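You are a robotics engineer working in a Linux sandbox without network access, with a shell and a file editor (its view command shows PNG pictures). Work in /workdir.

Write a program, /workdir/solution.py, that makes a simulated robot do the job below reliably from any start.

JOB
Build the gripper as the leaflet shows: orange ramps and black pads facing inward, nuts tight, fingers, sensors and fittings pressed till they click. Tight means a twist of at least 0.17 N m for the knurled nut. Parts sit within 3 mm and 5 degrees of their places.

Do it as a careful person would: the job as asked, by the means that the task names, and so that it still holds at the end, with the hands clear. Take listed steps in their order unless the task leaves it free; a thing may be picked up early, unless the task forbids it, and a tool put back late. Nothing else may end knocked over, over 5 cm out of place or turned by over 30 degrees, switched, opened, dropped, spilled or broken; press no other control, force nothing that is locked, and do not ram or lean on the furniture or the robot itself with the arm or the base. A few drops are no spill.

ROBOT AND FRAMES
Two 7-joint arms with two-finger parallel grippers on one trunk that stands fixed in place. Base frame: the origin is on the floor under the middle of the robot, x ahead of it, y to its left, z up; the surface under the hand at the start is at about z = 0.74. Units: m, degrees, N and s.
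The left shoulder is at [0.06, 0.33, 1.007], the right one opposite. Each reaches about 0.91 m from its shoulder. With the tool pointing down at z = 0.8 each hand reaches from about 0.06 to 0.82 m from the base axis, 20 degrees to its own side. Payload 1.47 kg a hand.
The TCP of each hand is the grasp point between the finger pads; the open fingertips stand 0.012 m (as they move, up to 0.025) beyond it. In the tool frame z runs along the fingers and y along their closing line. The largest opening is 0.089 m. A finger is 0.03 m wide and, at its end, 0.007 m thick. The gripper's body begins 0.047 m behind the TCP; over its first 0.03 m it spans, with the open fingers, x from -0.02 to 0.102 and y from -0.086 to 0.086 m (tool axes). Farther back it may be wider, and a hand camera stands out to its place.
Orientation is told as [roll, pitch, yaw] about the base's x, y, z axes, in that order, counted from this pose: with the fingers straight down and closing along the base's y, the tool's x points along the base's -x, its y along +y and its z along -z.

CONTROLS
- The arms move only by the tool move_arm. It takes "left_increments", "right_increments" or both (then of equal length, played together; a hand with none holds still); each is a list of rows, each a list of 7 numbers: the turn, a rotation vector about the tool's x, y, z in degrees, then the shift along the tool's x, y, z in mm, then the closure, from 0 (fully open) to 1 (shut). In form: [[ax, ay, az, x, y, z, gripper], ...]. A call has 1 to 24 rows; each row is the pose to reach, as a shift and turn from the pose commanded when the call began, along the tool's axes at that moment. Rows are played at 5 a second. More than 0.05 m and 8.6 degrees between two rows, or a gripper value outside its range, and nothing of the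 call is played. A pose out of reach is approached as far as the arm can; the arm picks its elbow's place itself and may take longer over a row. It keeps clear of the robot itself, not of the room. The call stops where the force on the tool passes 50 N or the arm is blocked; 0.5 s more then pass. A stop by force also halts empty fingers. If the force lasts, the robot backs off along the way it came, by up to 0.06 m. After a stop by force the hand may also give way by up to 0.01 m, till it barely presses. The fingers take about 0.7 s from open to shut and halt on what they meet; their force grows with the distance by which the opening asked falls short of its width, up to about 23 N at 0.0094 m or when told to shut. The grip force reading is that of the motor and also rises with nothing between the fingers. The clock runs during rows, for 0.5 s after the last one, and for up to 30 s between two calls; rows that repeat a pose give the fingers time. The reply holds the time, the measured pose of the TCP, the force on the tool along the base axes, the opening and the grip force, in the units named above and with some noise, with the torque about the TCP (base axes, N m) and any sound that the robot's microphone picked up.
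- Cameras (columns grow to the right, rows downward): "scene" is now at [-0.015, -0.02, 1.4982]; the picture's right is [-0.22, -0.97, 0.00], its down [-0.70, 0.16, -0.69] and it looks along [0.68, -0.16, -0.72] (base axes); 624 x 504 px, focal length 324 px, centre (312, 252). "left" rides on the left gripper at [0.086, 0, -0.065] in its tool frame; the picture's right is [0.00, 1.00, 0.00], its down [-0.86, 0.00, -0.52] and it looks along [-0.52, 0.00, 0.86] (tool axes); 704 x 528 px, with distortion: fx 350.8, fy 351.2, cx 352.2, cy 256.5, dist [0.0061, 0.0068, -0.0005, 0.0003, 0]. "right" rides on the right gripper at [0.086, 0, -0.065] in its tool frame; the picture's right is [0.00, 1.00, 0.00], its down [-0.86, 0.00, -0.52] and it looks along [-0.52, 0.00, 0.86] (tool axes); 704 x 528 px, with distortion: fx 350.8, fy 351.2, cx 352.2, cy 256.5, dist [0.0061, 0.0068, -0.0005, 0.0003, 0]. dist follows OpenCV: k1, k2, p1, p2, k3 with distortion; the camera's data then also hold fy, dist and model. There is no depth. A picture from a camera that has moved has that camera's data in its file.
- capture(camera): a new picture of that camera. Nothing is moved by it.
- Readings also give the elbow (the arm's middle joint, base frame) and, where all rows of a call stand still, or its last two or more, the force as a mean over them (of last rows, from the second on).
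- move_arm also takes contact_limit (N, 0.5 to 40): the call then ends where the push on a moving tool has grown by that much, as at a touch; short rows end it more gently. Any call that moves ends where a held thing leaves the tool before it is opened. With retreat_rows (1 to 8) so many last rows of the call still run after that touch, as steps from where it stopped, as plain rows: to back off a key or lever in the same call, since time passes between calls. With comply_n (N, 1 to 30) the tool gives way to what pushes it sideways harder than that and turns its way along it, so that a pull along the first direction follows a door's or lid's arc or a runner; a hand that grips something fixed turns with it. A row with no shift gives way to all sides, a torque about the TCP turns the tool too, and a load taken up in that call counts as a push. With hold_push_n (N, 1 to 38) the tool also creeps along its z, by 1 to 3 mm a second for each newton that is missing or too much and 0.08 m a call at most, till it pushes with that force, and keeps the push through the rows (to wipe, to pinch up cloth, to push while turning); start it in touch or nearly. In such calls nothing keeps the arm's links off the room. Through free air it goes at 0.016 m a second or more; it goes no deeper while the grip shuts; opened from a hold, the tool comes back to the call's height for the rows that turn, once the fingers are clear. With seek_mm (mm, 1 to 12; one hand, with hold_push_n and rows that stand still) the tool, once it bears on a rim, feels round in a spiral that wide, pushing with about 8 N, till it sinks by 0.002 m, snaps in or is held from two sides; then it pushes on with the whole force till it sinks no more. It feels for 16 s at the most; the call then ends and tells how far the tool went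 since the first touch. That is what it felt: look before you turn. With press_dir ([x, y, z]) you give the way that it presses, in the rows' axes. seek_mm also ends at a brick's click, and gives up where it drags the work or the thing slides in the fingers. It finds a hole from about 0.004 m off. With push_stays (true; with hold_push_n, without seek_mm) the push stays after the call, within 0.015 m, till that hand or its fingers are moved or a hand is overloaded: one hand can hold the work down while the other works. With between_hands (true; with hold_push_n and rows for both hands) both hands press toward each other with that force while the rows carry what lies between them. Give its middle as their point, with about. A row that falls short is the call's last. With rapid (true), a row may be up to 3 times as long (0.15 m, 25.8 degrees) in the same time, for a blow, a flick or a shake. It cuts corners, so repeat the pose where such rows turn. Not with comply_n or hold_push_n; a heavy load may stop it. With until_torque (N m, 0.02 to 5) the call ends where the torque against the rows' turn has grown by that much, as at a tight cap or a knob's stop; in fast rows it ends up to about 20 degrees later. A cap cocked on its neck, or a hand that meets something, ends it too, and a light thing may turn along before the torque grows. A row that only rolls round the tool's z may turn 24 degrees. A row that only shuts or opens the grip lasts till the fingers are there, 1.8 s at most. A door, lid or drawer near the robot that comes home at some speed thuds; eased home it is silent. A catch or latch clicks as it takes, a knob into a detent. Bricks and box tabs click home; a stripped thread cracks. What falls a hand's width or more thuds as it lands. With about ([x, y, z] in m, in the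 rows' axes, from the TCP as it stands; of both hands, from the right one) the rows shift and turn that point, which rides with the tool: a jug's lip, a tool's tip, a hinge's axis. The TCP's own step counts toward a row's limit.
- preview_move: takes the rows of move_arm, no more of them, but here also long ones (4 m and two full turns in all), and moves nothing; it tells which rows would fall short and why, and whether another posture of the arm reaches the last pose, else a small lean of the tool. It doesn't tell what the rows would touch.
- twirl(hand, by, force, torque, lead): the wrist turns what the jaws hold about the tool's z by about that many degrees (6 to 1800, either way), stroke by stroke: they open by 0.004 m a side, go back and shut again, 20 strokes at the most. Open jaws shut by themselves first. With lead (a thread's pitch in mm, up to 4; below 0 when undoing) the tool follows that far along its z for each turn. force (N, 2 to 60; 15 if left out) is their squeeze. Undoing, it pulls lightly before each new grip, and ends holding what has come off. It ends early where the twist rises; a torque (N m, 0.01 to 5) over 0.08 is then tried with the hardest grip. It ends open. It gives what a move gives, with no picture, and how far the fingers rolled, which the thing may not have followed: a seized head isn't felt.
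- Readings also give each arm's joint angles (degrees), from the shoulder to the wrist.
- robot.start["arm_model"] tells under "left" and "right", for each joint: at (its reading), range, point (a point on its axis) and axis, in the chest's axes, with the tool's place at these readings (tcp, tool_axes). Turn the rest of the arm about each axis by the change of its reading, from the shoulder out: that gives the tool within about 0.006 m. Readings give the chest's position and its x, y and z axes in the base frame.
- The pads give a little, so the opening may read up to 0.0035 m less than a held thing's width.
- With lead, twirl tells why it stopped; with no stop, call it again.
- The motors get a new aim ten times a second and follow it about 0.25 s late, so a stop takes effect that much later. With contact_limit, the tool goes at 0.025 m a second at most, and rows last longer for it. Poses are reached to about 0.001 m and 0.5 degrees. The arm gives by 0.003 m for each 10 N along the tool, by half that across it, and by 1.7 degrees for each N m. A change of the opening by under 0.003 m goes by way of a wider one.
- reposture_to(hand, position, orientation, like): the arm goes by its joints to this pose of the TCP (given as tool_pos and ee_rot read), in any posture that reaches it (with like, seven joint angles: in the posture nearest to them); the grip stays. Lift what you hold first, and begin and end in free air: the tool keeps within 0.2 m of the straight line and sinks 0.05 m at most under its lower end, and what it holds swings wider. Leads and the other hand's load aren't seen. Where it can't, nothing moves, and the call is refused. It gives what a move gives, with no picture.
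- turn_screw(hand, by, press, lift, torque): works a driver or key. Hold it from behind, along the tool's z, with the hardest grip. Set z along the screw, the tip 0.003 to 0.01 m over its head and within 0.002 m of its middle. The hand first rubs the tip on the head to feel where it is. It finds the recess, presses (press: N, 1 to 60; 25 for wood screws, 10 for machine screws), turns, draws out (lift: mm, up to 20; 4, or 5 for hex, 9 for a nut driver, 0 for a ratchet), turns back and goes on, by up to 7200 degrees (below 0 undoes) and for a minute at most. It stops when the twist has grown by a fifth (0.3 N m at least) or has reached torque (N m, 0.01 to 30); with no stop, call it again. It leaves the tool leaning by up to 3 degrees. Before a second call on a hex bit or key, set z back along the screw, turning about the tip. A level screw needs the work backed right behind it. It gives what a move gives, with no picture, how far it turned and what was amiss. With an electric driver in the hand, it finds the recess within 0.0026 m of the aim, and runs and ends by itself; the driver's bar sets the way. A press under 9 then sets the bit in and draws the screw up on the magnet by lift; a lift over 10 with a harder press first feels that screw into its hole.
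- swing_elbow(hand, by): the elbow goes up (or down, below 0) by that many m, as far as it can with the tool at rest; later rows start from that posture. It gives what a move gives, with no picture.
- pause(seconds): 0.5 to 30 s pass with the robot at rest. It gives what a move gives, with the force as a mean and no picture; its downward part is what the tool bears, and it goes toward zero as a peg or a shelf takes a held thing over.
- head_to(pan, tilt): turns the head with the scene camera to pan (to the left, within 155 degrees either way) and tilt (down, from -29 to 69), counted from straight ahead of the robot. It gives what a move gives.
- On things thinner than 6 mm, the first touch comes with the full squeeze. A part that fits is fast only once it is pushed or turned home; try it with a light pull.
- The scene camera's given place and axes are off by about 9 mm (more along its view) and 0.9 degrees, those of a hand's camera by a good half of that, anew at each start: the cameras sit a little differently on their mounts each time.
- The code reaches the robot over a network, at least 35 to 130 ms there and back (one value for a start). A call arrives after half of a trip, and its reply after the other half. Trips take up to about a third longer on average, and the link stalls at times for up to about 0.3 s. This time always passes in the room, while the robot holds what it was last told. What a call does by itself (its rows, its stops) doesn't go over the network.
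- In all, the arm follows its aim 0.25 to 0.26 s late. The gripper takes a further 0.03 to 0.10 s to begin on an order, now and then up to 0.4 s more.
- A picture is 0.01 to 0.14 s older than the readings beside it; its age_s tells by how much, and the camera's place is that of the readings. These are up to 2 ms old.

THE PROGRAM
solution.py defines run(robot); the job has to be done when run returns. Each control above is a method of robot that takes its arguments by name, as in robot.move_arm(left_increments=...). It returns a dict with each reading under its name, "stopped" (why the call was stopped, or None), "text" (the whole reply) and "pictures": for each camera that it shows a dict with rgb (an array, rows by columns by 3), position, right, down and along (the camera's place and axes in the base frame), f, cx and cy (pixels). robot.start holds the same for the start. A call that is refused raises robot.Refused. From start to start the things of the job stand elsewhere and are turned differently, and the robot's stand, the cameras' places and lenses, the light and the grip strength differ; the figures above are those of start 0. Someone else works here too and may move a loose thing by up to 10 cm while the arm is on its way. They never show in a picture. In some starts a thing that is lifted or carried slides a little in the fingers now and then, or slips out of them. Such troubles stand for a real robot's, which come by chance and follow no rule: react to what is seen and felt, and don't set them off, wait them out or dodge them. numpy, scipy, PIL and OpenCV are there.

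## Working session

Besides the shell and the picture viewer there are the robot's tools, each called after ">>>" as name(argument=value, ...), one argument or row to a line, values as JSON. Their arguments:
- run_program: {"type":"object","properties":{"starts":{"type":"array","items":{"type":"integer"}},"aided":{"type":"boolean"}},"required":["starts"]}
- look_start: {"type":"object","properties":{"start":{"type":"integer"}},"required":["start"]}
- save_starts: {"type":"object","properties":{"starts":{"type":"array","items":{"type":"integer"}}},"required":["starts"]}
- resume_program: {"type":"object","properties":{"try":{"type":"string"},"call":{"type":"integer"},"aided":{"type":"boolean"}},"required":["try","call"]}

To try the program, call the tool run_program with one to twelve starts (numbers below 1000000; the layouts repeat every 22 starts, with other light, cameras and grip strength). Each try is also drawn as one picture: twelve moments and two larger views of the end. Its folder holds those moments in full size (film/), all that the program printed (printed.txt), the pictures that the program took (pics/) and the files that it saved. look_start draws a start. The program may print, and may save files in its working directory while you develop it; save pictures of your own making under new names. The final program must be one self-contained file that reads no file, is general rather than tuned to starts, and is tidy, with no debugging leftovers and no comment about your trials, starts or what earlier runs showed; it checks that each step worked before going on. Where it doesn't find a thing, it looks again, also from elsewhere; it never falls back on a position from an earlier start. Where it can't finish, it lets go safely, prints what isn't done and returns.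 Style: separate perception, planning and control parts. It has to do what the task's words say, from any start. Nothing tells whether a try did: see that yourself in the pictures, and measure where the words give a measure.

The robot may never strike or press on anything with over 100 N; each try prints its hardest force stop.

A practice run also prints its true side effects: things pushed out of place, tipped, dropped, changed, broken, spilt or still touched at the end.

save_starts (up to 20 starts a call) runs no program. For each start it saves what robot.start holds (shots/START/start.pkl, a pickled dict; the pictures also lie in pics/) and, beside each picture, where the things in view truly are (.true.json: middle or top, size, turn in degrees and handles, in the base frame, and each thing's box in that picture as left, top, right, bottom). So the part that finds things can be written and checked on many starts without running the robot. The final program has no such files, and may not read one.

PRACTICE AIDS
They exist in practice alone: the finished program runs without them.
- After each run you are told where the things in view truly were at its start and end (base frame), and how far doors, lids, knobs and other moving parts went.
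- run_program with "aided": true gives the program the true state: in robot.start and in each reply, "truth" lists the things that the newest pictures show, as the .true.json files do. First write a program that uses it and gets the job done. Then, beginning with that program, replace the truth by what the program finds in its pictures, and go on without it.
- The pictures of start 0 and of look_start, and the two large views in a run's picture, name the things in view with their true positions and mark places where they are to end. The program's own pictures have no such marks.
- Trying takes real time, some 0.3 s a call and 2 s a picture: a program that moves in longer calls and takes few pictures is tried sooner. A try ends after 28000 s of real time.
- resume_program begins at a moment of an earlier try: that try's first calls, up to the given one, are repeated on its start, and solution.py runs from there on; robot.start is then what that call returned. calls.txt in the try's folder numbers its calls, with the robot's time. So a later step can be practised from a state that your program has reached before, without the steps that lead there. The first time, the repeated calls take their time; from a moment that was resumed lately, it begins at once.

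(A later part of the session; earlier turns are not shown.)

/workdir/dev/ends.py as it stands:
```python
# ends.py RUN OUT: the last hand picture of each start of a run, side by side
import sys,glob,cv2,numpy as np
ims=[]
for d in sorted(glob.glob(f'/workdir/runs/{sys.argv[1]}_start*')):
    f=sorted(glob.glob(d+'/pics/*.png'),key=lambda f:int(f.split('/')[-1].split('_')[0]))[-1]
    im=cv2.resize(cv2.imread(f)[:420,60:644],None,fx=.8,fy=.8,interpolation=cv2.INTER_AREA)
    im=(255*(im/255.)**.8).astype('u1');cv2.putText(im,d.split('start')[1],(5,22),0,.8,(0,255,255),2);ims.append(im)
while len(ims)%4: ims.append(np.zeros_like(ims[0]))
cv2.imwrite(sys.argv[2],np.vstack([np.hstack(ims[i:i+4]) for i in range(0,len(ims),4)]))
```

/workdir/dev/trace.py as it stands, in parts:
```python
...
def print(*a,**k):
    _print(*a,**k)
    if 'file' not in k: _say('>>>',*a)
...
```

>>> run_program(
  starts=[400,401,402,403,404,405,406,407,408,409,410,411],
)

```text
start 400: the program ran to its end; ended at 3307 s after 1432 calls; force stops 0; side effects: none; picture: runs/043_start400/film.png
truly, at the start (base frame, m): brass piston middle [0.572, 0.096, 0.752], turned -179.0 degrees; guide bar middle [0.484, -0.081, 0.757], turned -92.0 degrees; sliding jaw middle [0.566, -0.152, 0.758], turned -114.0 degrees; spacer bush middle [0.678, 0.098, 0.748], turned 149.0 degrees; sliding jaw middle [0.762, -0.052, 0.758], turned -43.0 degrees; spacer bush middle [0.571, -0.288, 0.748], turned 154.0 degrees; gripper finger middle [0.558, 0.192, 0.766], turned 90.0 degrees; knurled nut middle [0.757, 0.152, 0.748], turned 48.0 degrees; jaw sensor middle [0.71, 0.004, 0.754], turned 114.0 degrees; blue air fitting middle [0.648, -0.164, 0.753], turned 88.0 degrees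; gripper finger middle [0.773, -0.26, 0.766], turned 122.0 degrees; knurled nut middle [0.496, -0.282, 0.748], turned 37.0 degrees; jaw sensor middle [0.532, -0.055, 0.754], turned 25.0 degrees; red air fitting middle [0.589, -0.197, 0.753], turned 125.0 degrees; yellow fuse plug middle [0.55, -0.41, 0.753], turned -90.0 degrees; brown fuse plug middle [0.485, -0.47, 0.753], turned -90.0 degrees
truly, at the end (base frame, m): brass piston middle [0.63, -0.04, 0.804], turned 150.0 degrees; guide bar middle [0.63, -0.04, 0.811], turned -90.0 degrees; sliding jaw middle [0.63, -0.011, 0.81], turned 90.0 degrees; spacer bush middle [0.63, 0.036, 0.8], turned 130.0 degrees; sliding jaw middle [0.63, -0.069, 0.81], turned -90.0 degrees; spacer bush middle [0.63, -0.116, 0.8], turned 124.0 degrees; gripper finger middle [0.558, 0.192, 0.766], turned 90.0 degrees; knurled nut middle [0.63, -0.116, 0.822], turned -90.0 degrees; blue air fitting middle [0.59, -0.021, 0.797], turned 163.0 degrees; gripper finger middle [0.773, -0.26, 0.766], turned 122.0 degrees; knurled nut middle [0.63, 0.036, 0.822], turned 41.0 degrees; jaw sensor middle [0.59, 0.016, 0.798], turned 90.0 degrees; red air fitting middle [0.59, -0.059, 0.797], turned 95.0 degrees; retaining bar middle [0.485, -0.66, 0.761], turned -90.0 degrees; brown fuse plug middle [0.485, -0.47, 0.753], turned -90.0 degrees; red fuse plug middle [0.55, -0.47, 0.753], turned -90.0 degrees
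right bush: the part doesn't go in
right bush: the fingers didn't close on the part
left sensor: the right hand was held up: stopped in row 15 (right hand): the held thing left the tool; the commanded pose is now the measured one
right sensor: there is no way to take such a part
right sensor: no such part is in sight
right sensor: no such part is in sight
right sensor: no such part is in sight
right sensor: no such part is in sight
right sensor: no such part is in sight
right sensor: no such part is in sight
right sensor: no such part is in sight
right sensor: no such part is in sight
right sensor: no such part is in sight
right sensor: no such part is in sight
right sensor: no such part is in sight
right sensor: no such part is in sight
right sensor: no such part is in sight
Not done: right sensor, left finger, right finger

start 401: the program ran to its end; ended at 970 s after 348 calls; force stops 0; side effects: none; picture: runs/043_start401/film.png
truly, at the start (base frame, m): brass piston middle [0.496, 0.109, 0.752], turned 5.0 degrees; guide bar middle [0.488, -0.063, 0.757], turned -82.0 degrees; sliding jaw middle [0.756, 0.031, 0.758], turned 105.0 degrees; spacer bush middle [0.667, 0.142, 0.748], turned 2.0 degrees; sliding jaw middle [0.754, -0.292, 0.758], turned 78.0 degrees; spacer bush middle [0.723, -0.183, 0.748], turned 22.0 degrees; gripper finger middle [0.666, 0.082, 0.766], turned -112.0 degrees; knurled nut middle [0.496, 0.062, 0.748], turned -121.0 degrees; jaw sensor middle [0.719, -0.115, 0.754], turned 132.0 degrees; blue air fitting middle [0.71, -0.052, 0.753], turned 148.0 degrees; gripper finger middle [0.412, -0.042, 0.766], turned 174.0 degrees; knurled nut middle [0.59, -0.309, 0.748], turned -44.0 degrees; jaw sensor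 middle [0.588, -0.251, 0.754], turned 161.0 degrees; red air fitting middle [0.662, -0.206, 0.753], turned 89.0 degrees; yellow fuse plug middle [0.55, -0.41, 0.753], turned -90.0 degrees; brown fuse plug middle [0.485, -0.47, 0.753], turned -90.0 degrees
truly, at the end (base frame, m): guide bar middle [0.63, -0.04, 0.811], turned -90.0 degrees; spacer bush middle [0.63, 0.036, 0.8], turned -28.0 degrees; gripper finger middle [0.63, -0.07, 0.841], turned -90.0 degrees; knurled nut middle [0.63, 0.036, 0.822], turned -128.0 degrees; jaw sensor middle [0.59, -0.096, 0.798], turned 90.0 degrees; blue air fitting middle [0.59, -0.021, 0.797], turned 134.0 degrees; gripper finger middle [0.63, -0.01, 0.841], turned 90.0 degrees; knurled nut middle [0.63, -0.116, 0.822], turned -43.0 degrees; jaw sensor middle [0.59, 0.016, 0.798], turned 90.0 degrees; red air fitting middle [0.59, -0.059, 0.797], turned 59.0 degrees; retaining bar middle [0.485, -0.66, 0.761], turned -90.0 degrees; brown fuse plug middle [0.485, -0.47, 0.753], turned -90.0 degrees; red fuse plug middle [0.55, -0.47, 0.753], turned -90.0 degrees; yellow fuse plug middle [0.55, -0.41, 0.753], turned -90.0 degrees; orange relay middle [0.62, -0.47, 0.76], turned -90.0 degrees; blue relay middle [0.62, -0.41, 0.76], turned -90.0 degrees
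The gripper is built.

start 402: the program ran to its end; ended at 1223 s after 453 calls; force stops 0; side effects: none; picture: runs/043_start402/film.png
truly, at the start (base frame, m): brass piston middle [0.69, 0.201, 0.752], turned -153.0 degrees; guide bar middle [0.48, 0.01, 0.757], turned -90.0 degrees; sliding jaw middle [0.535, 0.136, 0.758], turned 131.0 degrees; spacer bush middle [0.649, -0.165, 0.748], turned 107.0 degrees; sliding jaw middle [0.553, -0.247, 0.758], turned 39.0 degrees; spacer bush middle [0.715, -0.039, 0.748], turned 179.0 degrees; gripper finger middle [0.529, 0.045, 0.766], turned 107.0 degrees; knurled nut middle [0.596, 0.116, 0.748], turned 31.0 degrees; jaw sensor middle [0.717, 0.121, 0.754], turned 20.0 degrees; blue air fitting middle [0.67, -0.113, 0.753], turned -167.0 degrees; gripper finger middle [0.589, -0.099, 0.766], turned 108.0 degrees; knurled nut middle [0.777, -0.291, 0.748], turned -64.0 degrees; jaw sensor middle [0.637, 0.186, 0.754], turned -103.0 degrees; red air fitting middle [0.684, -0.171, 0.753], turned 86.0 degrees; yellow fuse plug middle [0.55, -0.36, 0.753], turned -90.0 degrees; blue relay middle [0.62, -0.36, 0.76], turned -90.0 degrees
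truly, at the end (base frame, m): guide bar middle [0.63, 0.009, 0.811], turned -90.0 degrees; gripper finger middle [0.63, -0.021, 0.841], turned -90.0 degrees; knurled nut middle [0.63, 0.086, 0.822], turned -42.0 degrees; gripper finger middle [0.63, 0.04, 0.841], turned 90.0 degrees; knurled nut middle [0.63, -0.066, 0.822], turned 18.0 degrees; jaw sensor middle [0.59, 0.066, 0.798], turned -90.0 degrees; retaining bar middle [0.485, -0.61, 0.761], turned -90.0 degrees; brown fuse plug middle [0.485, -0.42, 0.753], turned -90.0 degrees; red fuse plug middle [0.55, -0.42, 0.753], turned -90.0 degrees; orange relay middle [0.62, -0.42, 0.76], turned -90.0 degrees; yellow fuse plug middle [0.55, -0.36, 0.753], turned -90.0 degrees; blue relay middle [0.62, -0.36, 0.76], turned -90.0 degrees; orange relay middle [0.695, -0.42, 0.76], turned -90.0 degrees; battery cover middle [0.685, 0.7, 0.749], turned -90.0 degrees; green encoder battery middle [0.73, 0.54, 0.752], turned -90.0 degrees; blue relay middle [0.695, -0.36, 0.76], turned -90.0 degrees
piston: the fingers didn't close on the part
The gripper is built.

start 403: the program ran to its end; ended at 1245 s after 475 calls; force stops 0; side effects: none; picture: runs/043_start403/film.png
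truly, at the start (base frame, m): brass piston middle [0.476, 0.085, 0.752], turned 53.0 degrees; guide bar middle [0.478, -0.128, 0.757], turned -99.0 degrees; sliding jaw middle [0.683, 0.008, 0.758], turned 23.0 degrees; spacer bush middle [0.678, -0.05, 0.748], turned -141.0 degrees; sliding jaw middle [0.526, -0.357, 0.758], turned 57.0 degrees; spacer bush middle [0.55, -0.224, 0.748], turned -173.0 degrees; gripper finger middle [0.75, -0.122, 0.766], turned -70.0 degrees; knurled nut middle [0.462, 0.024, 0.748], turned -131.0 degrees; jaw sensor middle [0.547, -0.112, 0.754], turned -86.0 degrees; blue air fitting middle [0.508, 0.038, 0.753], turned 49.0 degrees; gripper finger middle [0.742, -0.332, 0.766], turned -166.0 degrees; knurled nut middle [0.701, -0.141, 0.748], turned 100.0 degrees; jaw sensor middle [0.689, -0.302, 0.754], turned 63.0 degrees; red air fitting middle [0.501, -0.255, 0.753], turned 40.0 degrees
truly, at the end (base frame, m): brass piston middle [0.63, -0.14, 0.804], turned 22.0 degrees; guide bar middle [0.63, -0.14, 0.811], turned -90.0 degrees; sliding jaw middle [0.63, -0.17, 0.81], turned -90.0 degrees; spacer bush middle [0.63, -0.216, 0.8], turned 173.0 degrees; sliding jaw middle [0.63, -0.111, 0.81], turned 90.0 degrees; spacer bush middle [0.63, -0.064, 0.8], turned -171.0 degrees; gripper finger middle [0.63, -0.172, 0.841], turned -90.0 degrees; knurled nut middle [0.63, -0.216, 0.822], turned 173.0 degrees; jaw sensor middle [0.59, -0.196, 0.798], turned -90.0 degrees; blue air fitting middle [0.59, -0.121, 0.797], turned -11.0 degrees; gripper finger middle [0.63, -0.109, 0.841], turned 90.0 degrees; knurled nut middle [0.63, -0.064, 0.822], turned 122.0 degrees; jaw sensor middle [0.59, -0.084, 0.798], turned 90.0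 degrees; red air fitting middle [0.59, -0.159, 0.797], turned 10.0 degrees; brown fuse plug middle [0.485, -0.57, 0.753], turned -90.0 degrees; red fuse plug middle [0.55, -0.57, 0.753], turned -90.0 degrees
right jaw: the right hand was held up: stopped in row 7 (right hand): the held thing left the tool; the commanded pose is now the measured one
left sensor: the right hand was held up: stopped in row 8 (right hand): the held thing left the tool; the commanded pose is now the measured one
The gripper is built.

start 404: the program ran to its end; ended at 1411 s after 562 calls; force stops 0; side effects: none; picture: runs/043_start404/film.png
truly, at the start (base frame, m): brass piston middle [0.471, 0.032, 0.752], turned -71.0 degrees; guide bar middle [0.489, -0.099, 0.757], turned -91.0 degrees; sliding jaw middle [0.571, 0.035, 0.758], turned -5.0 degrees; spacer bush middle [0.72, -0.032, 0.748], turned -101.0 degrees; sliding jaw middle [0.483, -0.246, 0.758], turned -13.0 degrees; spacer bush middle [0.596, -0.279, 0.748], turned 65.0 degrees; gripper finger middle [0.542, 0.079, 0.766], turned -160.0 degrees; knurled nut middle [0.724, 0.104, 0.748], turned 174.0 degrees; jaw sensor middle [0.73, -0.18, 0.754], turned -67.0 degrees; blue air fitting middle [0.627, 0.044, 0.753], turned 0.0 degrees; gripper finger middle [0.692, -0.078, 0.766], turned -100.0 degrees; knurled nut middle [0.683, -0.21, 0.748], turned -106.0 degrees; jaw sensor middle [0.698, 0.028, 0.754], turned 137.0 degrees; red air fitting middle [0.659, -0.269, 0.753], turned 163.0 degrees; yellow fuse plug middle [0.55, -0.46, 0.753], turned -90.0 degrees; blue relay middle [0.62, -0.46, 0.76], turned -90.0 degrees
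truly, at the end (base frame, m): brass piston middle [0.63, -0.09, 0.804], turned -86.0 degrees; guide bar middle [0.63, -0.09, 0.811], turned -90.0 degrees; sliding jaw middle [0.63, -0.061, 0.81], turned 90.0 degrees; sliding jaw middle [0.63, -0.119, 0.81], turned -90.0 degrees; gripper finger middle [0.63, -0.12, 0.841], turned -90.0 degrees; knurled nut middle [0.63, -0.166, 0.822], turned 103.0 degrees; jaw sensor middle [0.59, -0.034, 0.798], turned -90.0 degrees; blue air fitting middle [0.59, -0.071, 0.797], turned -78.0 degrees; gripper finger middle [0.63, -0.06, 0.841], turned 90.0 degrees; knurled nut middle [0.63, -0.014, 0.822], turned -88.0 degrees; jaw sensor middle [0.59, -0.146, 0.798], turned 90.0 degrees; red air fitting middle [0.59, -0.109, 0.797], turned 133.0 degrees; brown fuse plug middle [0.485, -0.52, 0.753], turned -90.0 degrees; red fuse plug middle [0.55, -0.52, 0.753], turned -90.0 degrees; yellow fuse plug middle [0.55, -0.46, 0.753], turned -90.0 degrees; retaining bar middle [0.485, -0.71, 0.761], turned -90.0 degrees
left nut: the right hand was held up: stopped in row 19 (right hand): the held thing left the tool; the commanded pose is now the measured one
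right sensor: the part has shifted in the fingers
left finger: the left hand was held up: stopped in row 19 (left hand): the held thing left the tool; the commanded pose is now the measured one
The gripper is built.

start 405: the program ran to its end; ended at 1224 s after 429 calls; force stops 0; side effects: none; picture: runs/043_start405/film.png
truly, at the start (base frame, m): brass piston middle [0.523, -0.264, 0.752], turned -114.0 degrees; guide bar middle [0.484, -0.031, 0.757], turned -90.0 degrees; sliding jaw middle [0.434, 0.124, 0.758], turned 169.0 degrees; spacer bush middle [0.707, 0.075, 0.748], turned 19.0 degrees; sliding jaw middle [0.598, -0.292, 0.758], turned -32.0 degrees; spacer bush middle [0.67, -0.348, 0.748], turned 79.0 degrees; gripper finger middle [0.585, 0.1, 0.766], turned 79.0 degrees; knurled nut middle [0.5, 0.119, 0.748], turned -99.0 degrees; jaw sensor middle [0.539, 0.05, 0.754], turned 153.0 degrees; blue air fitting middle [0.662, 0.188, 0.753], turned 148.0 degrees; gripper finger middle [0.732, -0.061, 0.766], turned -147.0 degrees; knurled nut middle [0.66, -0.168, 0.748], turned -106.0 degrees; jaw sensor middle [0.69, -0.089, 0.754], turned -162.0 degrees; red air fitting middle [0.589, -0.134, 0.753], turned -21.0 degrees; yellow fuse plug middle [0.55, -0.41, 0.753], turned -90.0 degrees; brown fuse plug middle [0.485, -0.47, 0.753], turned -90.0 degrees
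truly, at the end (base frame, m): brass piston middle [0.63, -0.04, 0.804], turned -99.0 degrees; guide bar middle [0.63, -0.04, 0.811], turned -90.0 degrees; sliding jaw middle [0.63, -0.07, 0.81], turned -90.0 degrees; sliding jaw middle [0.63, -0.01, 0.81], turned 90.0 degrees; gripper finger middle [0.63, -0.009, 0.841], turned 90.0 degrees; knurled nut middle [0.63, 0.036, 0.822], turned -135.0 degrees; jaw sensor middle [0.59, 0.016, 0.798], turned 90.0 degrees; blue air fitting middle [0.59, -0.021, 0.797], turned 177.0 degrees; gripper finger middle [0.63, -0.072, 0.841], turned -90.0 degrees; knurled nut middle [0.63, -0.116, 0.822], turned -47.0 degrees; jaw sensor middle [0.59, -0.096, 0.798], turned -90.0 degrees; red air fitting middle [0.59, -0.059, 0.797], turned 114.0 degrees; retaining bar middle [0.485, -0.66, 0.761], turned -90.0 degrees; brown fuse plug middle [0.485, -0.47, 0.753], turned -90.0 degrees; red fuse plug middle [0.55, -0.47, 0.753], turned -90.0 degrees; yellow fuse plug middle [0.55, -0.41, 0.753], turned -90.0 degrees
right jaw: the fingers didn't close on the part
The gripper is built.

start 406: the program ran to its end; ended at 979 s after 366 calls; force stops 0; side effects: none; picture: runs/043_start406/film.png
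truly, at the start (base frame, m): brass piston middle [0.666, 0.023, 0.752], turned 25.0 degrees; guide bar middle [0.473, -0.068, 0.757], turned -86.0 degrees; sliding jaw middle [0.76, -0.108, 0.758], turned 145.0 degrees; spacer bush middle [0.695, -0.19, 0.748], turned -175.0 degrees; sliding jaw middle [0.535, -0.039, 0.758], turned -13.0 degrees; spacer bush middle [0.561, 0.105, 0.748], turned 123.0 degrees; gripper finger middle [0.541, -0.132, 0.766], turned -52.0 degrees; knurled nut middle [0.554, 0.048, 0.748], turned 179.0 degrees; jaw sensor middle [0.763, -0.014, 0.754], turned -27.0 degrees; blue air fitting middle [0.524, 0.131, 0.753], turned 173.0 degrees; gripper finger middle [0.711, -0.231, 0.766], turned -166.0 degrees; knurled nut middle [0.746, -0.175, 0.748], turned -116.0 degrees; jaw sensor middle [0.634, 0.131, 0.754], turned 128.0 degrees; red air fitting middle [0.719, -0.351, 0.753], turned 146.0 degrees; yellow fuse plug middle [0.55, -0.46, 0.753], turned -90.0 degrees; blue relay middle [0.62, -0.46, 0.76], turned -90.0 degrees
truly, at the end (base frame, m): guide bar middle [0.63, -0.09, 0.811], turned -90.0 degrees; gripper finger middle [0.63, -0.12, 0.841], turned -90.0 degrees; knurled nut middle [0.63, -0.014, 0.822], turned 135.0 degrees; gripper finger middle [0.63, -0.059, 0.841], turned 90.0 degrees; knurled nut middle [0.63, -0.166, 0.822], turned -126.0 degrees; brown fuse plug middle [0.485, -0.52, 0.753], turned -90.0 degrees; red fuse plug middle [0.55, -0.52, 0.753], turned -90.0 degrees; yellow fuse plug middle [0.55, -0.46, 0.753], turned -90.0 degrees; retaining bar middle [0.485, -0.71, 0.761], turned -90.0 degrees; orange relay middle [0.62, -0.52, 0.76], turned -90.0 degrees; blue relay middle [0.62, -0.46,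 0.76], turned -90.0 degrees; orange relay middle [0.695, -0.52, 0.76], turned -90.0 degrees; battery cover middle [0.685, 0.6, 0.749], turned -90.0 degrees; blue relay middle [0.695, -0.46, 0.76], turned -90.0 degrees; green encoder battery middle [0.73, 0.44, 0.752], turned -90.0 degrees; brass thumb nut middle [0.815, 0.46, 0.748], turned -90.0 degrees
The gripper is built.

start 407: the program ran to its end; ended at 1090 s after 379 calls; force stops 0; side effects: none; picture: runs/043_start407/film.png
truly, at the start (base frame, m): brass piston middle [0.487, 0.244, 0.752], turned -100.0 degrees; guide bar middle [0.48, 0.01, 0.757], turned -90.0 degrees; sliding jaw middle [0.7, -0.022, 0.758], turned -151.0 degrees; spacer bush middle [0.552, -0.177, 0.748], turned 53.0 degrees; sliding jaw middle [0.63, -0.15, 0.758], turned 55.0 degrees; spacer bush middle [0.736, -0.065, 0.748], turned -142.0 degrees; gripper finger middle [0.562, 0.191, 0.766], turned 113.0 degrees; knurled nut middle [0.61, 0.127, 0.748], turned -45.0 degrees; jaw sensor middle [0.71, 0.16, 0.754], turned -47.0 degrees; blue air fitting middle [0.622, 0.246, 0.753], turned 126.0 degrees; gripper finger middle [0.542, -0.076, 0.766], turned 68.0 degrees; knurled nut middle [0.649, -0.094, 0.748], turned -65.0 degrees; jaw sensor middle [0.702, 0.057, 0.754], turned 169.0 degrees; red air fitting middle [0.476, -0.155, 0.753], turned -173.0 degrees
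truly, at the end (base frame, m): guide bar middle [0.63, 0.01, 0.811], turned -90.0 degrees; gripper finger middle [0.63, -0.021, 0.841], turned -90.0 degrees; knurled nut middle [0.63, 0.086, 0.822], turned 150.0 degrees; jaw sensor middle [0.59, 0.066, 0.798], turned -91.0 degrees; gripper finger middle [0.63, 0.04, 0.841], turned 90.0 degrees; knurled nut middle [0.63, -0.066, 0.822], turned -162.0 degrees; jaw sensor middle [0.59, -0.046, 0.798], turned 90.0 degrees; red air fitting middle [0.59, -0.009, 0.797], turned -98.0 degrees; retaining bar middle [0.485, -0.61, 0.761], turned -90.0 degrees; brown fuse plug middle [0.485, -0.42, 0.753], turned -90.0 degrees; red fuse plug middle [0.55, -0.42, 0.753], turned -90.0 degrees; orange relay middle [0.62, -0.42, 0.76], turned -90.0 degrees; yellow fuse plug middle [0.55, -0.36, 0.753], turned -90.0 degrees; blue relay middle [0.62, -0.36, 0.76], turned -90.0 degrees; orange relay middle [0.695, -0.42, 0.76], turned -90.0 degrees; battery cover middle [0.685, 0.7, 0.749], turned -90.0 degrees
The gripper is built.

start 408: the program ran to its end; ended at 1444 s after 573 calls; force stops 0; side effects: none; picture: runs/043_start408/film.png
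truly, at the start (base frame, m): brass piston middle [0.633, -0.063, 0.752], turned 0.0 degrees; guide bar middle [0.478, 0.044, 0.757], turned -88.0 degrees; sliding jaw middle [0.522, -0.105, 0.758], turned -24.0 degrees; spacer bush middle [0.708, 0.272, 0.748], turned -139.0 degrees; sliding jaw middle [0.485, 0.185, 0.758], turned 55.0 degrees; spacer bush middle [0.67, 0.181, 0.748], turned 109.0 degrees; gripper finger middle [0.621, 0.199, 0.766], turned 10.0 degrees; knurled nut middle [0.431, 0.2, 0.748], turned -172.0 degrees; jaw sensor middle [0.556, 0.086, 0.754], turned -111.0 degrees; blue air fitting middle [0.772, 0.118, 0.753], turned 107.0 degrees; gripper finger middle [0.724, 0.18, 0.766], turned -90.0 degrees; knurled nut middle [0.715, 0.067, 0.748], turned 128.0 degrees; jaw sensor middle [0.734, -0.046, 0.754], turned 90.0 degrees; red air fitting middle [0.576, -0.065, 0.753], turned 119.0 degrees; yellow fuse plug middle [0.55, -0.31, 0.753], turned -90.0 degrees; brown fuse plug middle [0.485, -0.37, 0.753], turned -90.0 degrees
truly, at the end (base frame, m): guide bar middle [0.63, 0.059, 0.811], turned -90.0 degrees; gripper finger middle [0.63, 0.028, 0.841], turned -90.0 degrees; knurled nut middle [0.63, -0.016, 0.822], turned 139.0 degrees; jaw sensor middle [0.59, 0.004, 0.798], turned -90.0 degrees; blue air fitting middle [0.59, 0.079, 0.797], turned 137.0 degrees; gripper finger middle [0.63, 0.09, 0.841], turned 89.0 degrees; knurled nut middle [0.63, 0.136, 0.822], turned 93.0 degrees; jaw sensor middle [0.59, 0.116, 0.798], turned -90.0 degrees; red air fitting middle [0.59, 0.041, 0.797], turned -136.0 degrees; retaining bar middle [0.485, -0.56, 0.761], turned -90.0 degrees; brown fuse plug middle [0.485, -0.37, 0.753],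 turned -90.0 degrees; red fuse plug middle [0.55, -0.37, 0.753], turned -90.0 degrees; orange relay middle [0.62, -0.37, 0.76], turned -90.0 degrees; yellow fuse plug middle [0.55, -0.31, 0.753], turned -90.0 degrees; green encoder battery middle [0.73, 0.59, 0.752], turned -90.0 degrees; blue relay middle [0.62, -0.31, 0.76], turned -90.0 degrees
right bush: the left hand was held up: stopped in row 13 (left hand): the held thing left the tool; the commanded pose is now the measured one
right bush: the left hand was held up: stopped in row 10 (left hand): the held thing left the tool; the commanded pose is now the measured one
right bush: the left hand was held up: stopped in row 9 (left hand): the held thing left the tool; the commanded pose is now the measured one
The gripper is built.

start 409: the program ran to its end; ended at 1604 s after 629 calls; force stops 0; side effects: none; picture: runs/043_start409/film.png
truly, at the start (base frame, m): brass piston middle [0.759, -0.017, 0.752], turned 91.0 degrees; guide bar middle [0.475, -0.058, 0.757], turned -91.0 degrees; sliding jaw middle [0.548, -0.075, 0.758], turned -129.0 degrees; spacer bush middle [0.716, 0.136, 0.748], turned -77.0 degrees; sliding jaw middle [0.704, -0.014, 0.758], turned 171.0 degrees; spacer bush middle [0.593, 0.061, 0.748], turned -72.0 degrees; gripper finger middle [0.653, 0.081, 0.766], turned -105.0 degrees; knurled nut middle [0.543, 0.031, 0.748], turned -148.0 degrees; jaw sensor middle [0.55, 0.177, 0.754], turned 30.0 degrees; blue air fitting middle [0.437, 0.074, 0.753], turned -39.0 degrees; gripper finger middle [0.555, -0.13, 0.766], turned 142.0 degrees; knurled nut middle [0.668, -0.119, 0.748], turned -60.0 degrees; jaw sensor middle [0.638, -0.337, 0.754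], turned -176.0 degrees; red air fitting middle [0.532, -0.253, 0.753], turned 156.0 degrees; yellow fuse plug middle [0.55, -0.41, 0.753], turned -90.0 degrees; brown fuse plug middle [0.485, -0.47, 0.753], turned -90.0 degrees
truly, at the end (base frame, m): guide bar middle [0.63, -0.04, 0.811], turned -90.0 degrees; gripper finger middle [0.63, -0.01, 0.841], turned 90.0 degrees; knurled nut middle [0.63, 0.036, 0.822], turned -25.0 degrees; jaw sensor middle [0.59, 0.016, 0.798], turned 90.0 degrees; blue air fitting middle [0.59, -0.021, 0.797], turned -114.0 degrees; gripper finger middle [0.63, -0.071, 0.841], turned -90.0 degrees; knurled nut middle [0.63, -0.116, 0.822], turned -35.0 degrees; jaw sensor middle [0.59, -0.096, 0.798], turned 90.0 degrees; red air fitting middle [0.59, -0.059, 0.797], turned 125.0 degrees; retaining bar middle [0.485, -0.66, 0.761], turned -90.0 degrees; brown fuse plug middle [0.485, -0.47, 0.753], turned -90.0 degrees; red fuse plug middle [0.55, -0.47, 0.753], turned -90.0 degrees; yellow fuse plug middle [0.55, -0.41, 0.753], turned -90.0 degrees; orange relay middle [0.62, -0.47, 0.76], turned -90.0 degrees; blue relay middle [0.62, -0.41, 0.76], turned -90.0 degrees; orange relay middle [0.695, -0.47, 0.76], turned -90.0 degrees
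left jaw: the left hand was held up: stopped in row 11 (left hand): the held thing left the tool; the commanded pose is now the measured one
left jaw: the part doesn't go in
left sensor: the left hand was held up: stopped in row 8 (left hand): the held thing left the tool; the commanded pose is now the measured one
right sensor: the right hand was held up: stopped in row 8 (right hand): the held thing left the tool; the commanded pose is now the measured one
The gripper is built.

start 410: the program ran to its end; ended at 1392 s after 524 calls; force stops 0; side effects: none; picture: runs/043_start410/film.png
truly, at the start (base frame, m): brass piston middle [0.718, -0.124, 0.752], turned 82.0 degrees; guide bar middle [0.504, -0.013, 0.751], turned -90.0 degrees; sliding jaw middle [0.741, 0.164, 0.758], turned -73.0 degrees; spacer bush middle [0.684, -0.183, 0.748], turned -113.0 degrees; sliding jaw middle [0.669, 0.122, 0.758], turned 154.0 degrees; spacer bush middle [0.598, -0.046, 0.748], turned -39.0 degrees; gripper finger middle [0.61, 0.237, 0.766], turned -151.0 degrees; knurled nut middle [0.658, 0.272, 0.748], turned 59.0 degrees; jaw sensor middle [0.739, 0.106, 0.754], turned 15.0 degrees; blue air fitting middle [0.831, 0.06, 0.753], turned 125.0 degrees; gripper finger middle [0.606, -0.141, 0.766], turned -86.0 degrees; knurled nut middle [0.545, -0.222, 0.748], turned -42.0 degrees; jaw sensor middle [0.768, 0.071, 0.754], turned 97.0 degrees; red air fitting middle [0.575, 0.031, 0.753], turned -54.0 degrees; yellow fuse plug middle [0.6, -0.36, 0.753], turned -90.0 degrees; brown fuse plug middle [0.535, -0.42, 0.753], turned -90.0 degrees
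truly, at the end (base frame, m): brass piston middle [0.68, 0.009, 0.804], turned 52.0 degrees; guide bar middle [0.68, 0.01, 0.811], turned -90.0 degrees; sliding jaw middle [0.68, -0.019, 0.81], turned -90.0 degrees; gripper finger middle [0.68, 0.04, 0.841], turned 90.0 degrees; knurled nut middle [0.68, 0.086, 0.822], turned 5.0 degrees; jaw sensor middle [0.64, 0.066, 0.798], turned 90.0 degrees; blue air fitting middle [0.64, 0.029, 0.797], turned 110.0 degrees; gripper finger middle [0.68, -0.02, 0.841], turned -90.0 degrees; knurled nut middle [0.68, -0.066, 0.822], turned -42.0 degrees; jaw sensor middle [0.64, -0.046, 0.798], turned -90.0 degrees; red air fitting middle [0.64, -0.009, 0.797], turned -114.0 degrees; retaining bar middle [0.535, -0.61, 0.761], turned -90.0 degrees; brown fuse plug middle [0.535, -0.42, 0.753], turned -90.0 degrees; red fuse plug middle [0.6, -0.42, 0.753], turned -90.0 degrees; yellow fuse plug middle [0.6, -0.36, 0.753], turned -90.0 degrees; orange relay middle [0.67, -0.42, 0.76], turned -90.0 degrees
guide bar: the left hand was held up: stopped in row 9 (left hand): the held thing left the tool; the commanded pose is now the measured one
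The gripper is built.

start 411: the program ran to its end; ended at 964 s after 350 calls; force stops 0; side effects: none; picture: runs/043_start411/film.png
truly, at the start (base frame, m): brass piston middle [0.636, 0.038, 0.752], turned -104.0 degrees; guide bar middle [0.484, -0.08, 0.757], turned -88.0 degrees; sliding jaw middle [0.756, -0.136, 0.758], turned -176.0 degrees; spacer bush middle [0.694, -0.148, 0.748], turned 161.0 degrees; sliding jaw middle [0.542, -0.058, 0.758], turned -1.0 degrees; spacer bush middle [0.616, -0.243, 0.748], turned 96.0 degrees; gripper finger middle [0.557, 0.03, 0.766], turned -59.0 degrees; knurled nut middle [0.49, 0.115, 0.748], turned -105.0 degrees; jaw sensor middle [0.429, -0.132, 0.754], turned -78.0 degrees; blue air fitting middle [0.535, 0.129, 0.753], turned -177.0 degrees; gripper finger middle [0.627, -0.396, 0.766], turned 180.0 degrees; knurled nut middle [0.708, -0.391, 0.748], turned -169.0 degrees; jaw sensor middle [0.482, -0.241, 0.754], turned 123.0 degrees; red air fitting middle [0.663, -0.288, 0.753], turned -125.0 degrees; retaining bar middle [0.485, -0.71, 0.761], turned -90.0 degrees; brown fuse plug middle [0.485, -0.52, 0.753], turned -90.0 degrees
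truly, at the end (base frame, m): brass piston middle [0.63, -0.09, 0.804], turned -118.0 degrees; guide bar middle [0.63, -0.091, 0.811], turned -90.0 degrees; sliding jaw middle [0.63, -0.119, 0.81], turned -90.0 degrees; sliding jaw middle [0.63, -0.061, 0.81], turned 89.0 degrees; gripper finger middle [0.63, -0.059, 0.841], turned 90.0 degrees; knurled nut middle [0.63, -0.014, 0.822], turned -134.0 degrees; jaw sensor middle [0.59, -0.034, 0.798], turned -90.0 degrees; blue air fitting middle [0.59, -0.071, 0.797], turned 123.0 degrees; gripper finger middle [0.63, -0.12, 0.841], turned -90.0 degrees; knurled nut middle [0.63, -0.166, 0.822], turned 178.0 degrees; jaw sensor middle [0.59, -0.146, 0.798], turned 90.0 degrees; red air fitting middle [0.59, -0.109, 0.797], turned -155.0 degrees; brown fuse plug middle [0.485, -0.52, 0.753], turned -90.0 degrees; red fuse plug middle [0.55, -0.52, 0.753], turned -90.0 degrees; yellow fuse plug middle [0.55, -0.46, 0.753], turned -90.0 degrees; retaining bar middle [0.485, -0.71, 0.761], turned -90.0 degrees
The gripper is built.
```

```bash
cd /workdir && md5sum solution.py && cp solution.py /tmp/solution_043.py && python dev/ends.py 043 v/ends043.png && python - <<'E'
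import glob,json,cv2,numpy as np
fs=sorted(glob.glob('runs/043_start400/pics/*.png'),key=lambda f:int(f.split('/')[-1].split('_')[0]))
print(len(fs),[f.split('/')[-1][:-4] for f in fs[-32:]])
print(json.load(open(fs[-1][:-3]+'json')).keys())
E
```

```text
d016422ac70b89979ce47789cae5a3b1  solution.py
511 ['1424_left', '1426_left', '1429_left', '1431_left', '1437_left', '1439_left', '1441_left', '1443_left', '1445_left', '1447_left', '1449_left', '1451_left', '1456_right', '1458_right', '1460_right', '1462_right', '1464_right', '1466_right', '1468_right', '1470_right', '1474_right', '1476_right', '1478_right', '1480_right', '1483_right', '1485_right', '1491_left', '1493_left', '1495_left', '1497_left', '1500_left', '1502_left']
dict_keys(['position', 'right', 'down', 'along', 'f', 'cx', 'cy', 'fy', 'dist', 'model', 'age_s'])
```

View /workdir/v/ends043.png

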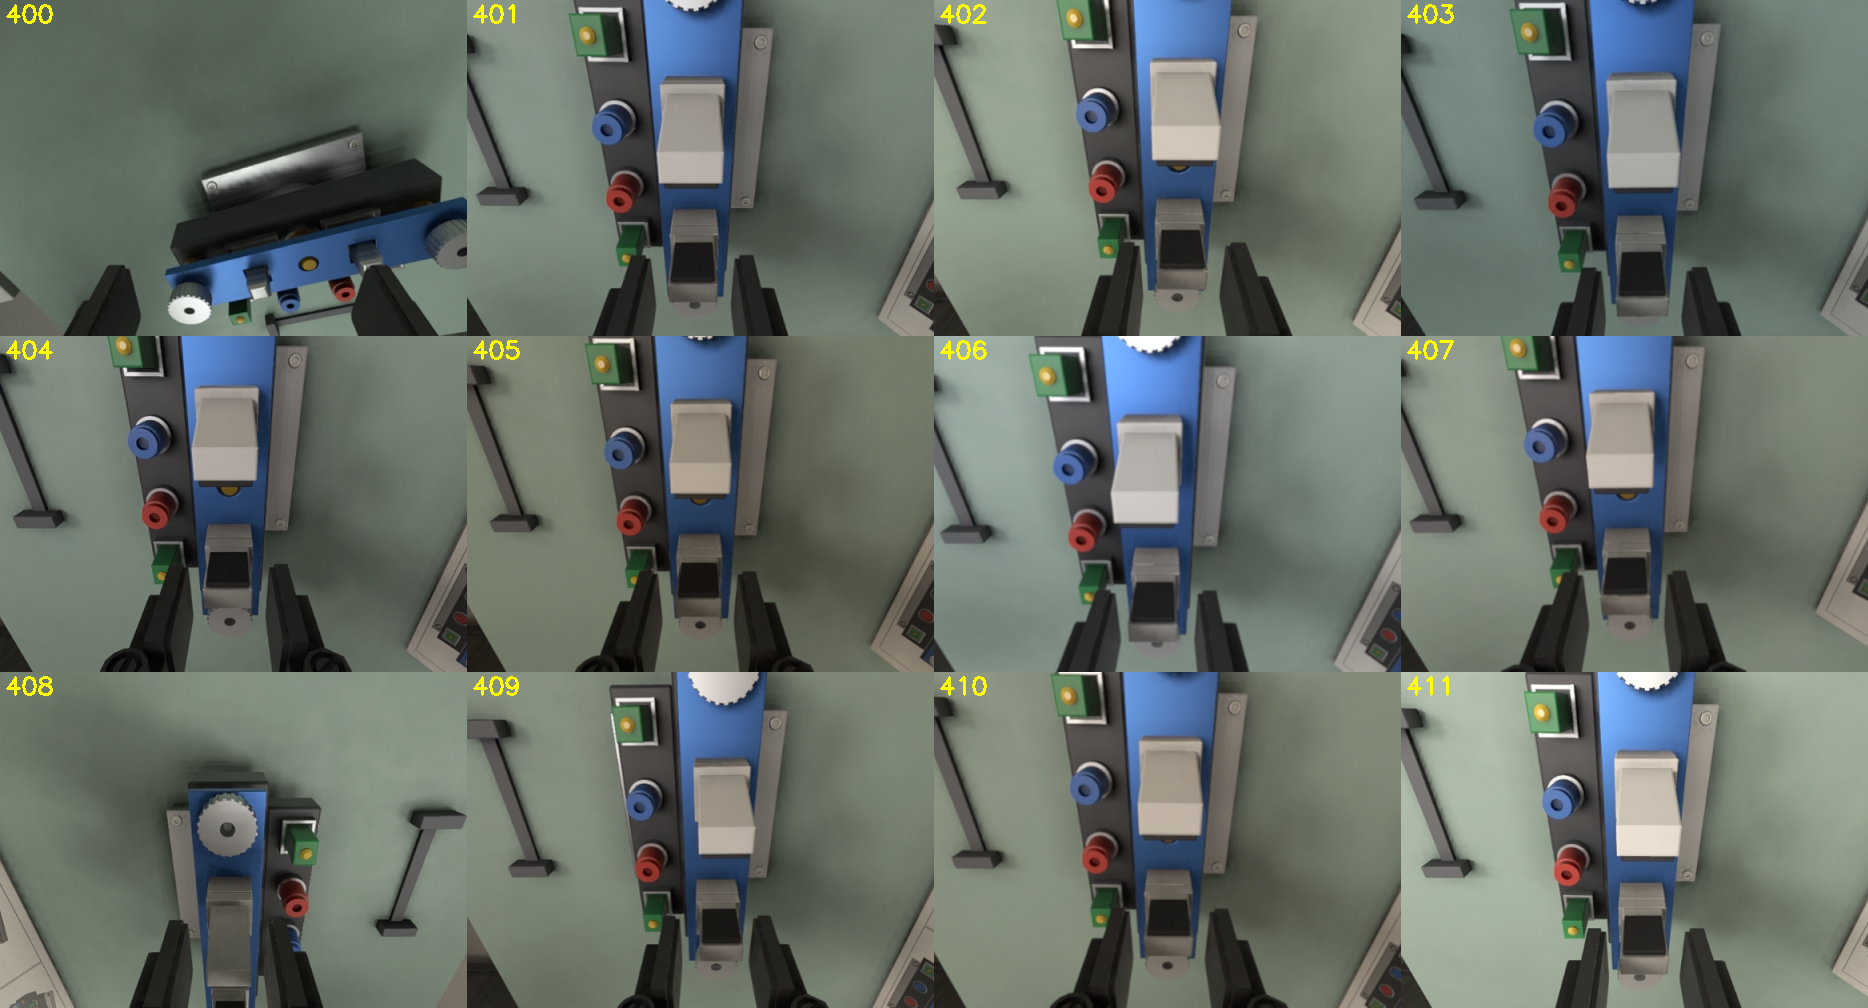

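```bash
cd /workdir && md5sum solution.py && ls runs | tail -15 && ls runs/043_start400 runs/043_start400/pics | head -150 && cat runs/043_start400/printed.txt
```

```text
d016422ac70b89979ce47789cae5a3b1  solution.py
042_start319
042_start320
042_start321
043_start400
043_start401
043_start402
043_start403
043_start404
043_start405
043_start406
043_start407
043_start408
043_start409
043_start410
043_start411
runs/043_start400:
calls.txt
film
film.png
pics
printed.txt
solution.py

runs/043_start400/pics:
000_left.json
000_left.png
000_right.json
000_right.png
000_scene.json
000_scene.png
001_left.json
001_left.png
002_right.json
002_right.png
007_right.json
007_right.png
011_right.json
011_right.png
013_right.json
013_right.png
015_right.json
015_right.png
018_right.json
018_right.png
020_right.json
020_right.png
023_right.json
023_right.png
025_right.json
025_right.png
028_right.json
028_right.png
036_left.json
036_left.png
038_left.json
038_left.png
041_left.json
041_left.png
043_left.json
043_left.png
046_left.json
046_left.png
048_left.json
048_left.png
051_left.json
051_left.png
053_left.json
053_left.png
063_right.json
063_right.png
068_right.json
068_right.png
072_right.json
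072_right.png
077_right.json
077_right.png
081_right.json
081_right.png
089_left.json
089_left.png
093_left.json
093_left.png
098_left.json
098_left.png
1006_left.json
1006_left.png
1008_left.json
1008_left.png
1010_left.json
1010_left.png
1012_left.json
1012_left.png
1014_left.json
1014_left.png
1016_left.json
1016_left.png
1018_left.json
1018_left.png
1020_left.json
1020_left.png
1026_right.json
1026_right.png
1028_right.json
1028_right.png
1030_right.json
1030_right.png
1032_right.json
1032_right.png
1034_right.json
1034_right.png
1036_right.json
1036_right.png
1038_right.json
1038_right.png
1040_right.json
1040_right.png
1043_right.json
1043_right.png
1045_right.json
1045_right.png
1047_right.json
1047_right.png
1049_right.json
1049_right.png
104_left.json
104_left.png
1052_right.json
1052_right.png
1054_right.json
1054_right.png
1060_left.json
1060_left.png
1062_left.json
1062_left.png
1064_left.json
1064_left.png
1066_left.json
1066_left.png
1069_left.json
1069_left.png
1072_left.json
1072_left.png
1078_left.json
1078_left.png
1080_left.json
1080_left.png
1082_left.json
1082_left.png
1084_left.json
1084_left.png
1086_left.json
1086_left.png
1088_left.json
1088_left.png
1090_left.json
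1090_left.png
1092_left.json
1092_left.png
1098_right.json
1098_right.png
1100_right.json
1100_right.png
1102_right.json
1102_right.png
1104_right.json
right bush: the part doesn't go in
right bush: the fingers didn't close on the part
left sensor: the right hand was held up: stopped in row 15 (right hand): the held thing left the tool; the commanded pose is now the measured one
right sensor: there is no way to take such a part
right sensor: no such part is in sight
right sensor: no such part is in sight
right sensor: no such part is in sight
right sensor: no such part is in sight
right sensor: no such part is in sight
right sensor: no such part is in sight
right sensor: no such part is in sight
right sensor: no such part is in sight
right sensor: no such part is in sight
right sensor: no such part is in sight
right sensor: no such part is in sight
right sensor: no such part is in sight
right sensor: no such part is in sight
Not done: right sensor, left finger, right finger
```

```bash
cd /workdir && wc -l src/* && tail -80 runs/043_start400/calls.txt | cut -c1-200
```

```text
    18 src/a_head.py
   233 src/b_geometry.py
   236 src/c_models.py
   222 src/d_vision.py
   102 src/e_body.py
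   556 src/f_parts.py
   127 src/g_space.py
   350 src/h_plan.py
   237 src/i_control.py
   375 src/j_job.py
  2456 total
1353 3106.9 s move_arm
1354 3106.9 s capture
1355 3111.9 s move_arm
1356 3115.5 s move_arm
1357 3115.6 s capture
1358 3118.7 s move_arm
1359 3118.8 s capture
1360 3141.0 s move_arm
1361 3145.5 s move_arm
1362 3147.8 s reposture_to
1363 3152.9 s move_arm
1364 3154.1 s move_arm
1365 3154.1 s capture
1366 3156.3 s move_arm
1367 3156.3 s capture
1368 3159.1 s move_arm
1369 3159.2 s capture
1370 3161.6 s move_arm
1371 3161.6 s capture
1372 3165.2 s move_arm
1373 3165.2 s capture
1374 3167.0 s move_arm
1375 3167.1 s capture
1376 3170.9 s move_arm
1377 3170.9 s capture
1378 3173.1 s move_arm
1379 3173.2 s capture
1380 3174.7 s move_arm
1381 3178.7 s move_arm
1382 3181.2 s reposture_to
1383 3186.0 s move_arm
1384 3186.0 s capture
1385 3188.0 s move_arm
1386 3188.1 s capture
1387 3190.8 s move_arm
1388 3191.1 s capture
1389 3193.5 s move_arm
1390 3193.5 s capture
1391 3197.1 s move_arm
1392 3197.1 s capture
1393 3199.1 s move_arm
1394 3199.2 s capture
1395 3202.1 s move_arm
1396 3202.2 s capture
1397 3204.6 s move_arm
1398 3204.6 s capture
1399 3213.1 s move_arm
1400 3216.7 s move_arm
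1401 3216.7 s capture
1402 3218.9 s move_arm
1403 3219.0 s capture
1404 3221.2 s move_arm
1405 3221.2 s capture
1406 3223.4 s move_arm
1407 3223.4 s capture
1408 3228.5 s move_arm
1409 3232.3 s move_arm
1410 3232.3 s capture
1411 3235.7 s move_arm
1412 3235.8 s capture
1413 3237.6 s move_arm
1414 3241.7 s move_arm
1415 3244.2 s reposture_to
1416 3249.2 s move_arm
1417 3251.0 s move_arm
1418 3251.0 s capture
1419 3253.2 s move_arm
1420 3253.3 s capture
1421 3255.2 s move_arm
1422 3255.3 s capture
1423 3257.5 s move_arm
1424 3257.5 s capture
1425 3262.5 s move_arm
1426 3265.6 s move_arm
1427 3265.7 s capture
1428 3268.8 s move_arm
1429 3268.9 s capture
1430 3300.6 s move_arm
1431 3305.3 s move_arm
1432 3307.1 s reposture_to
```

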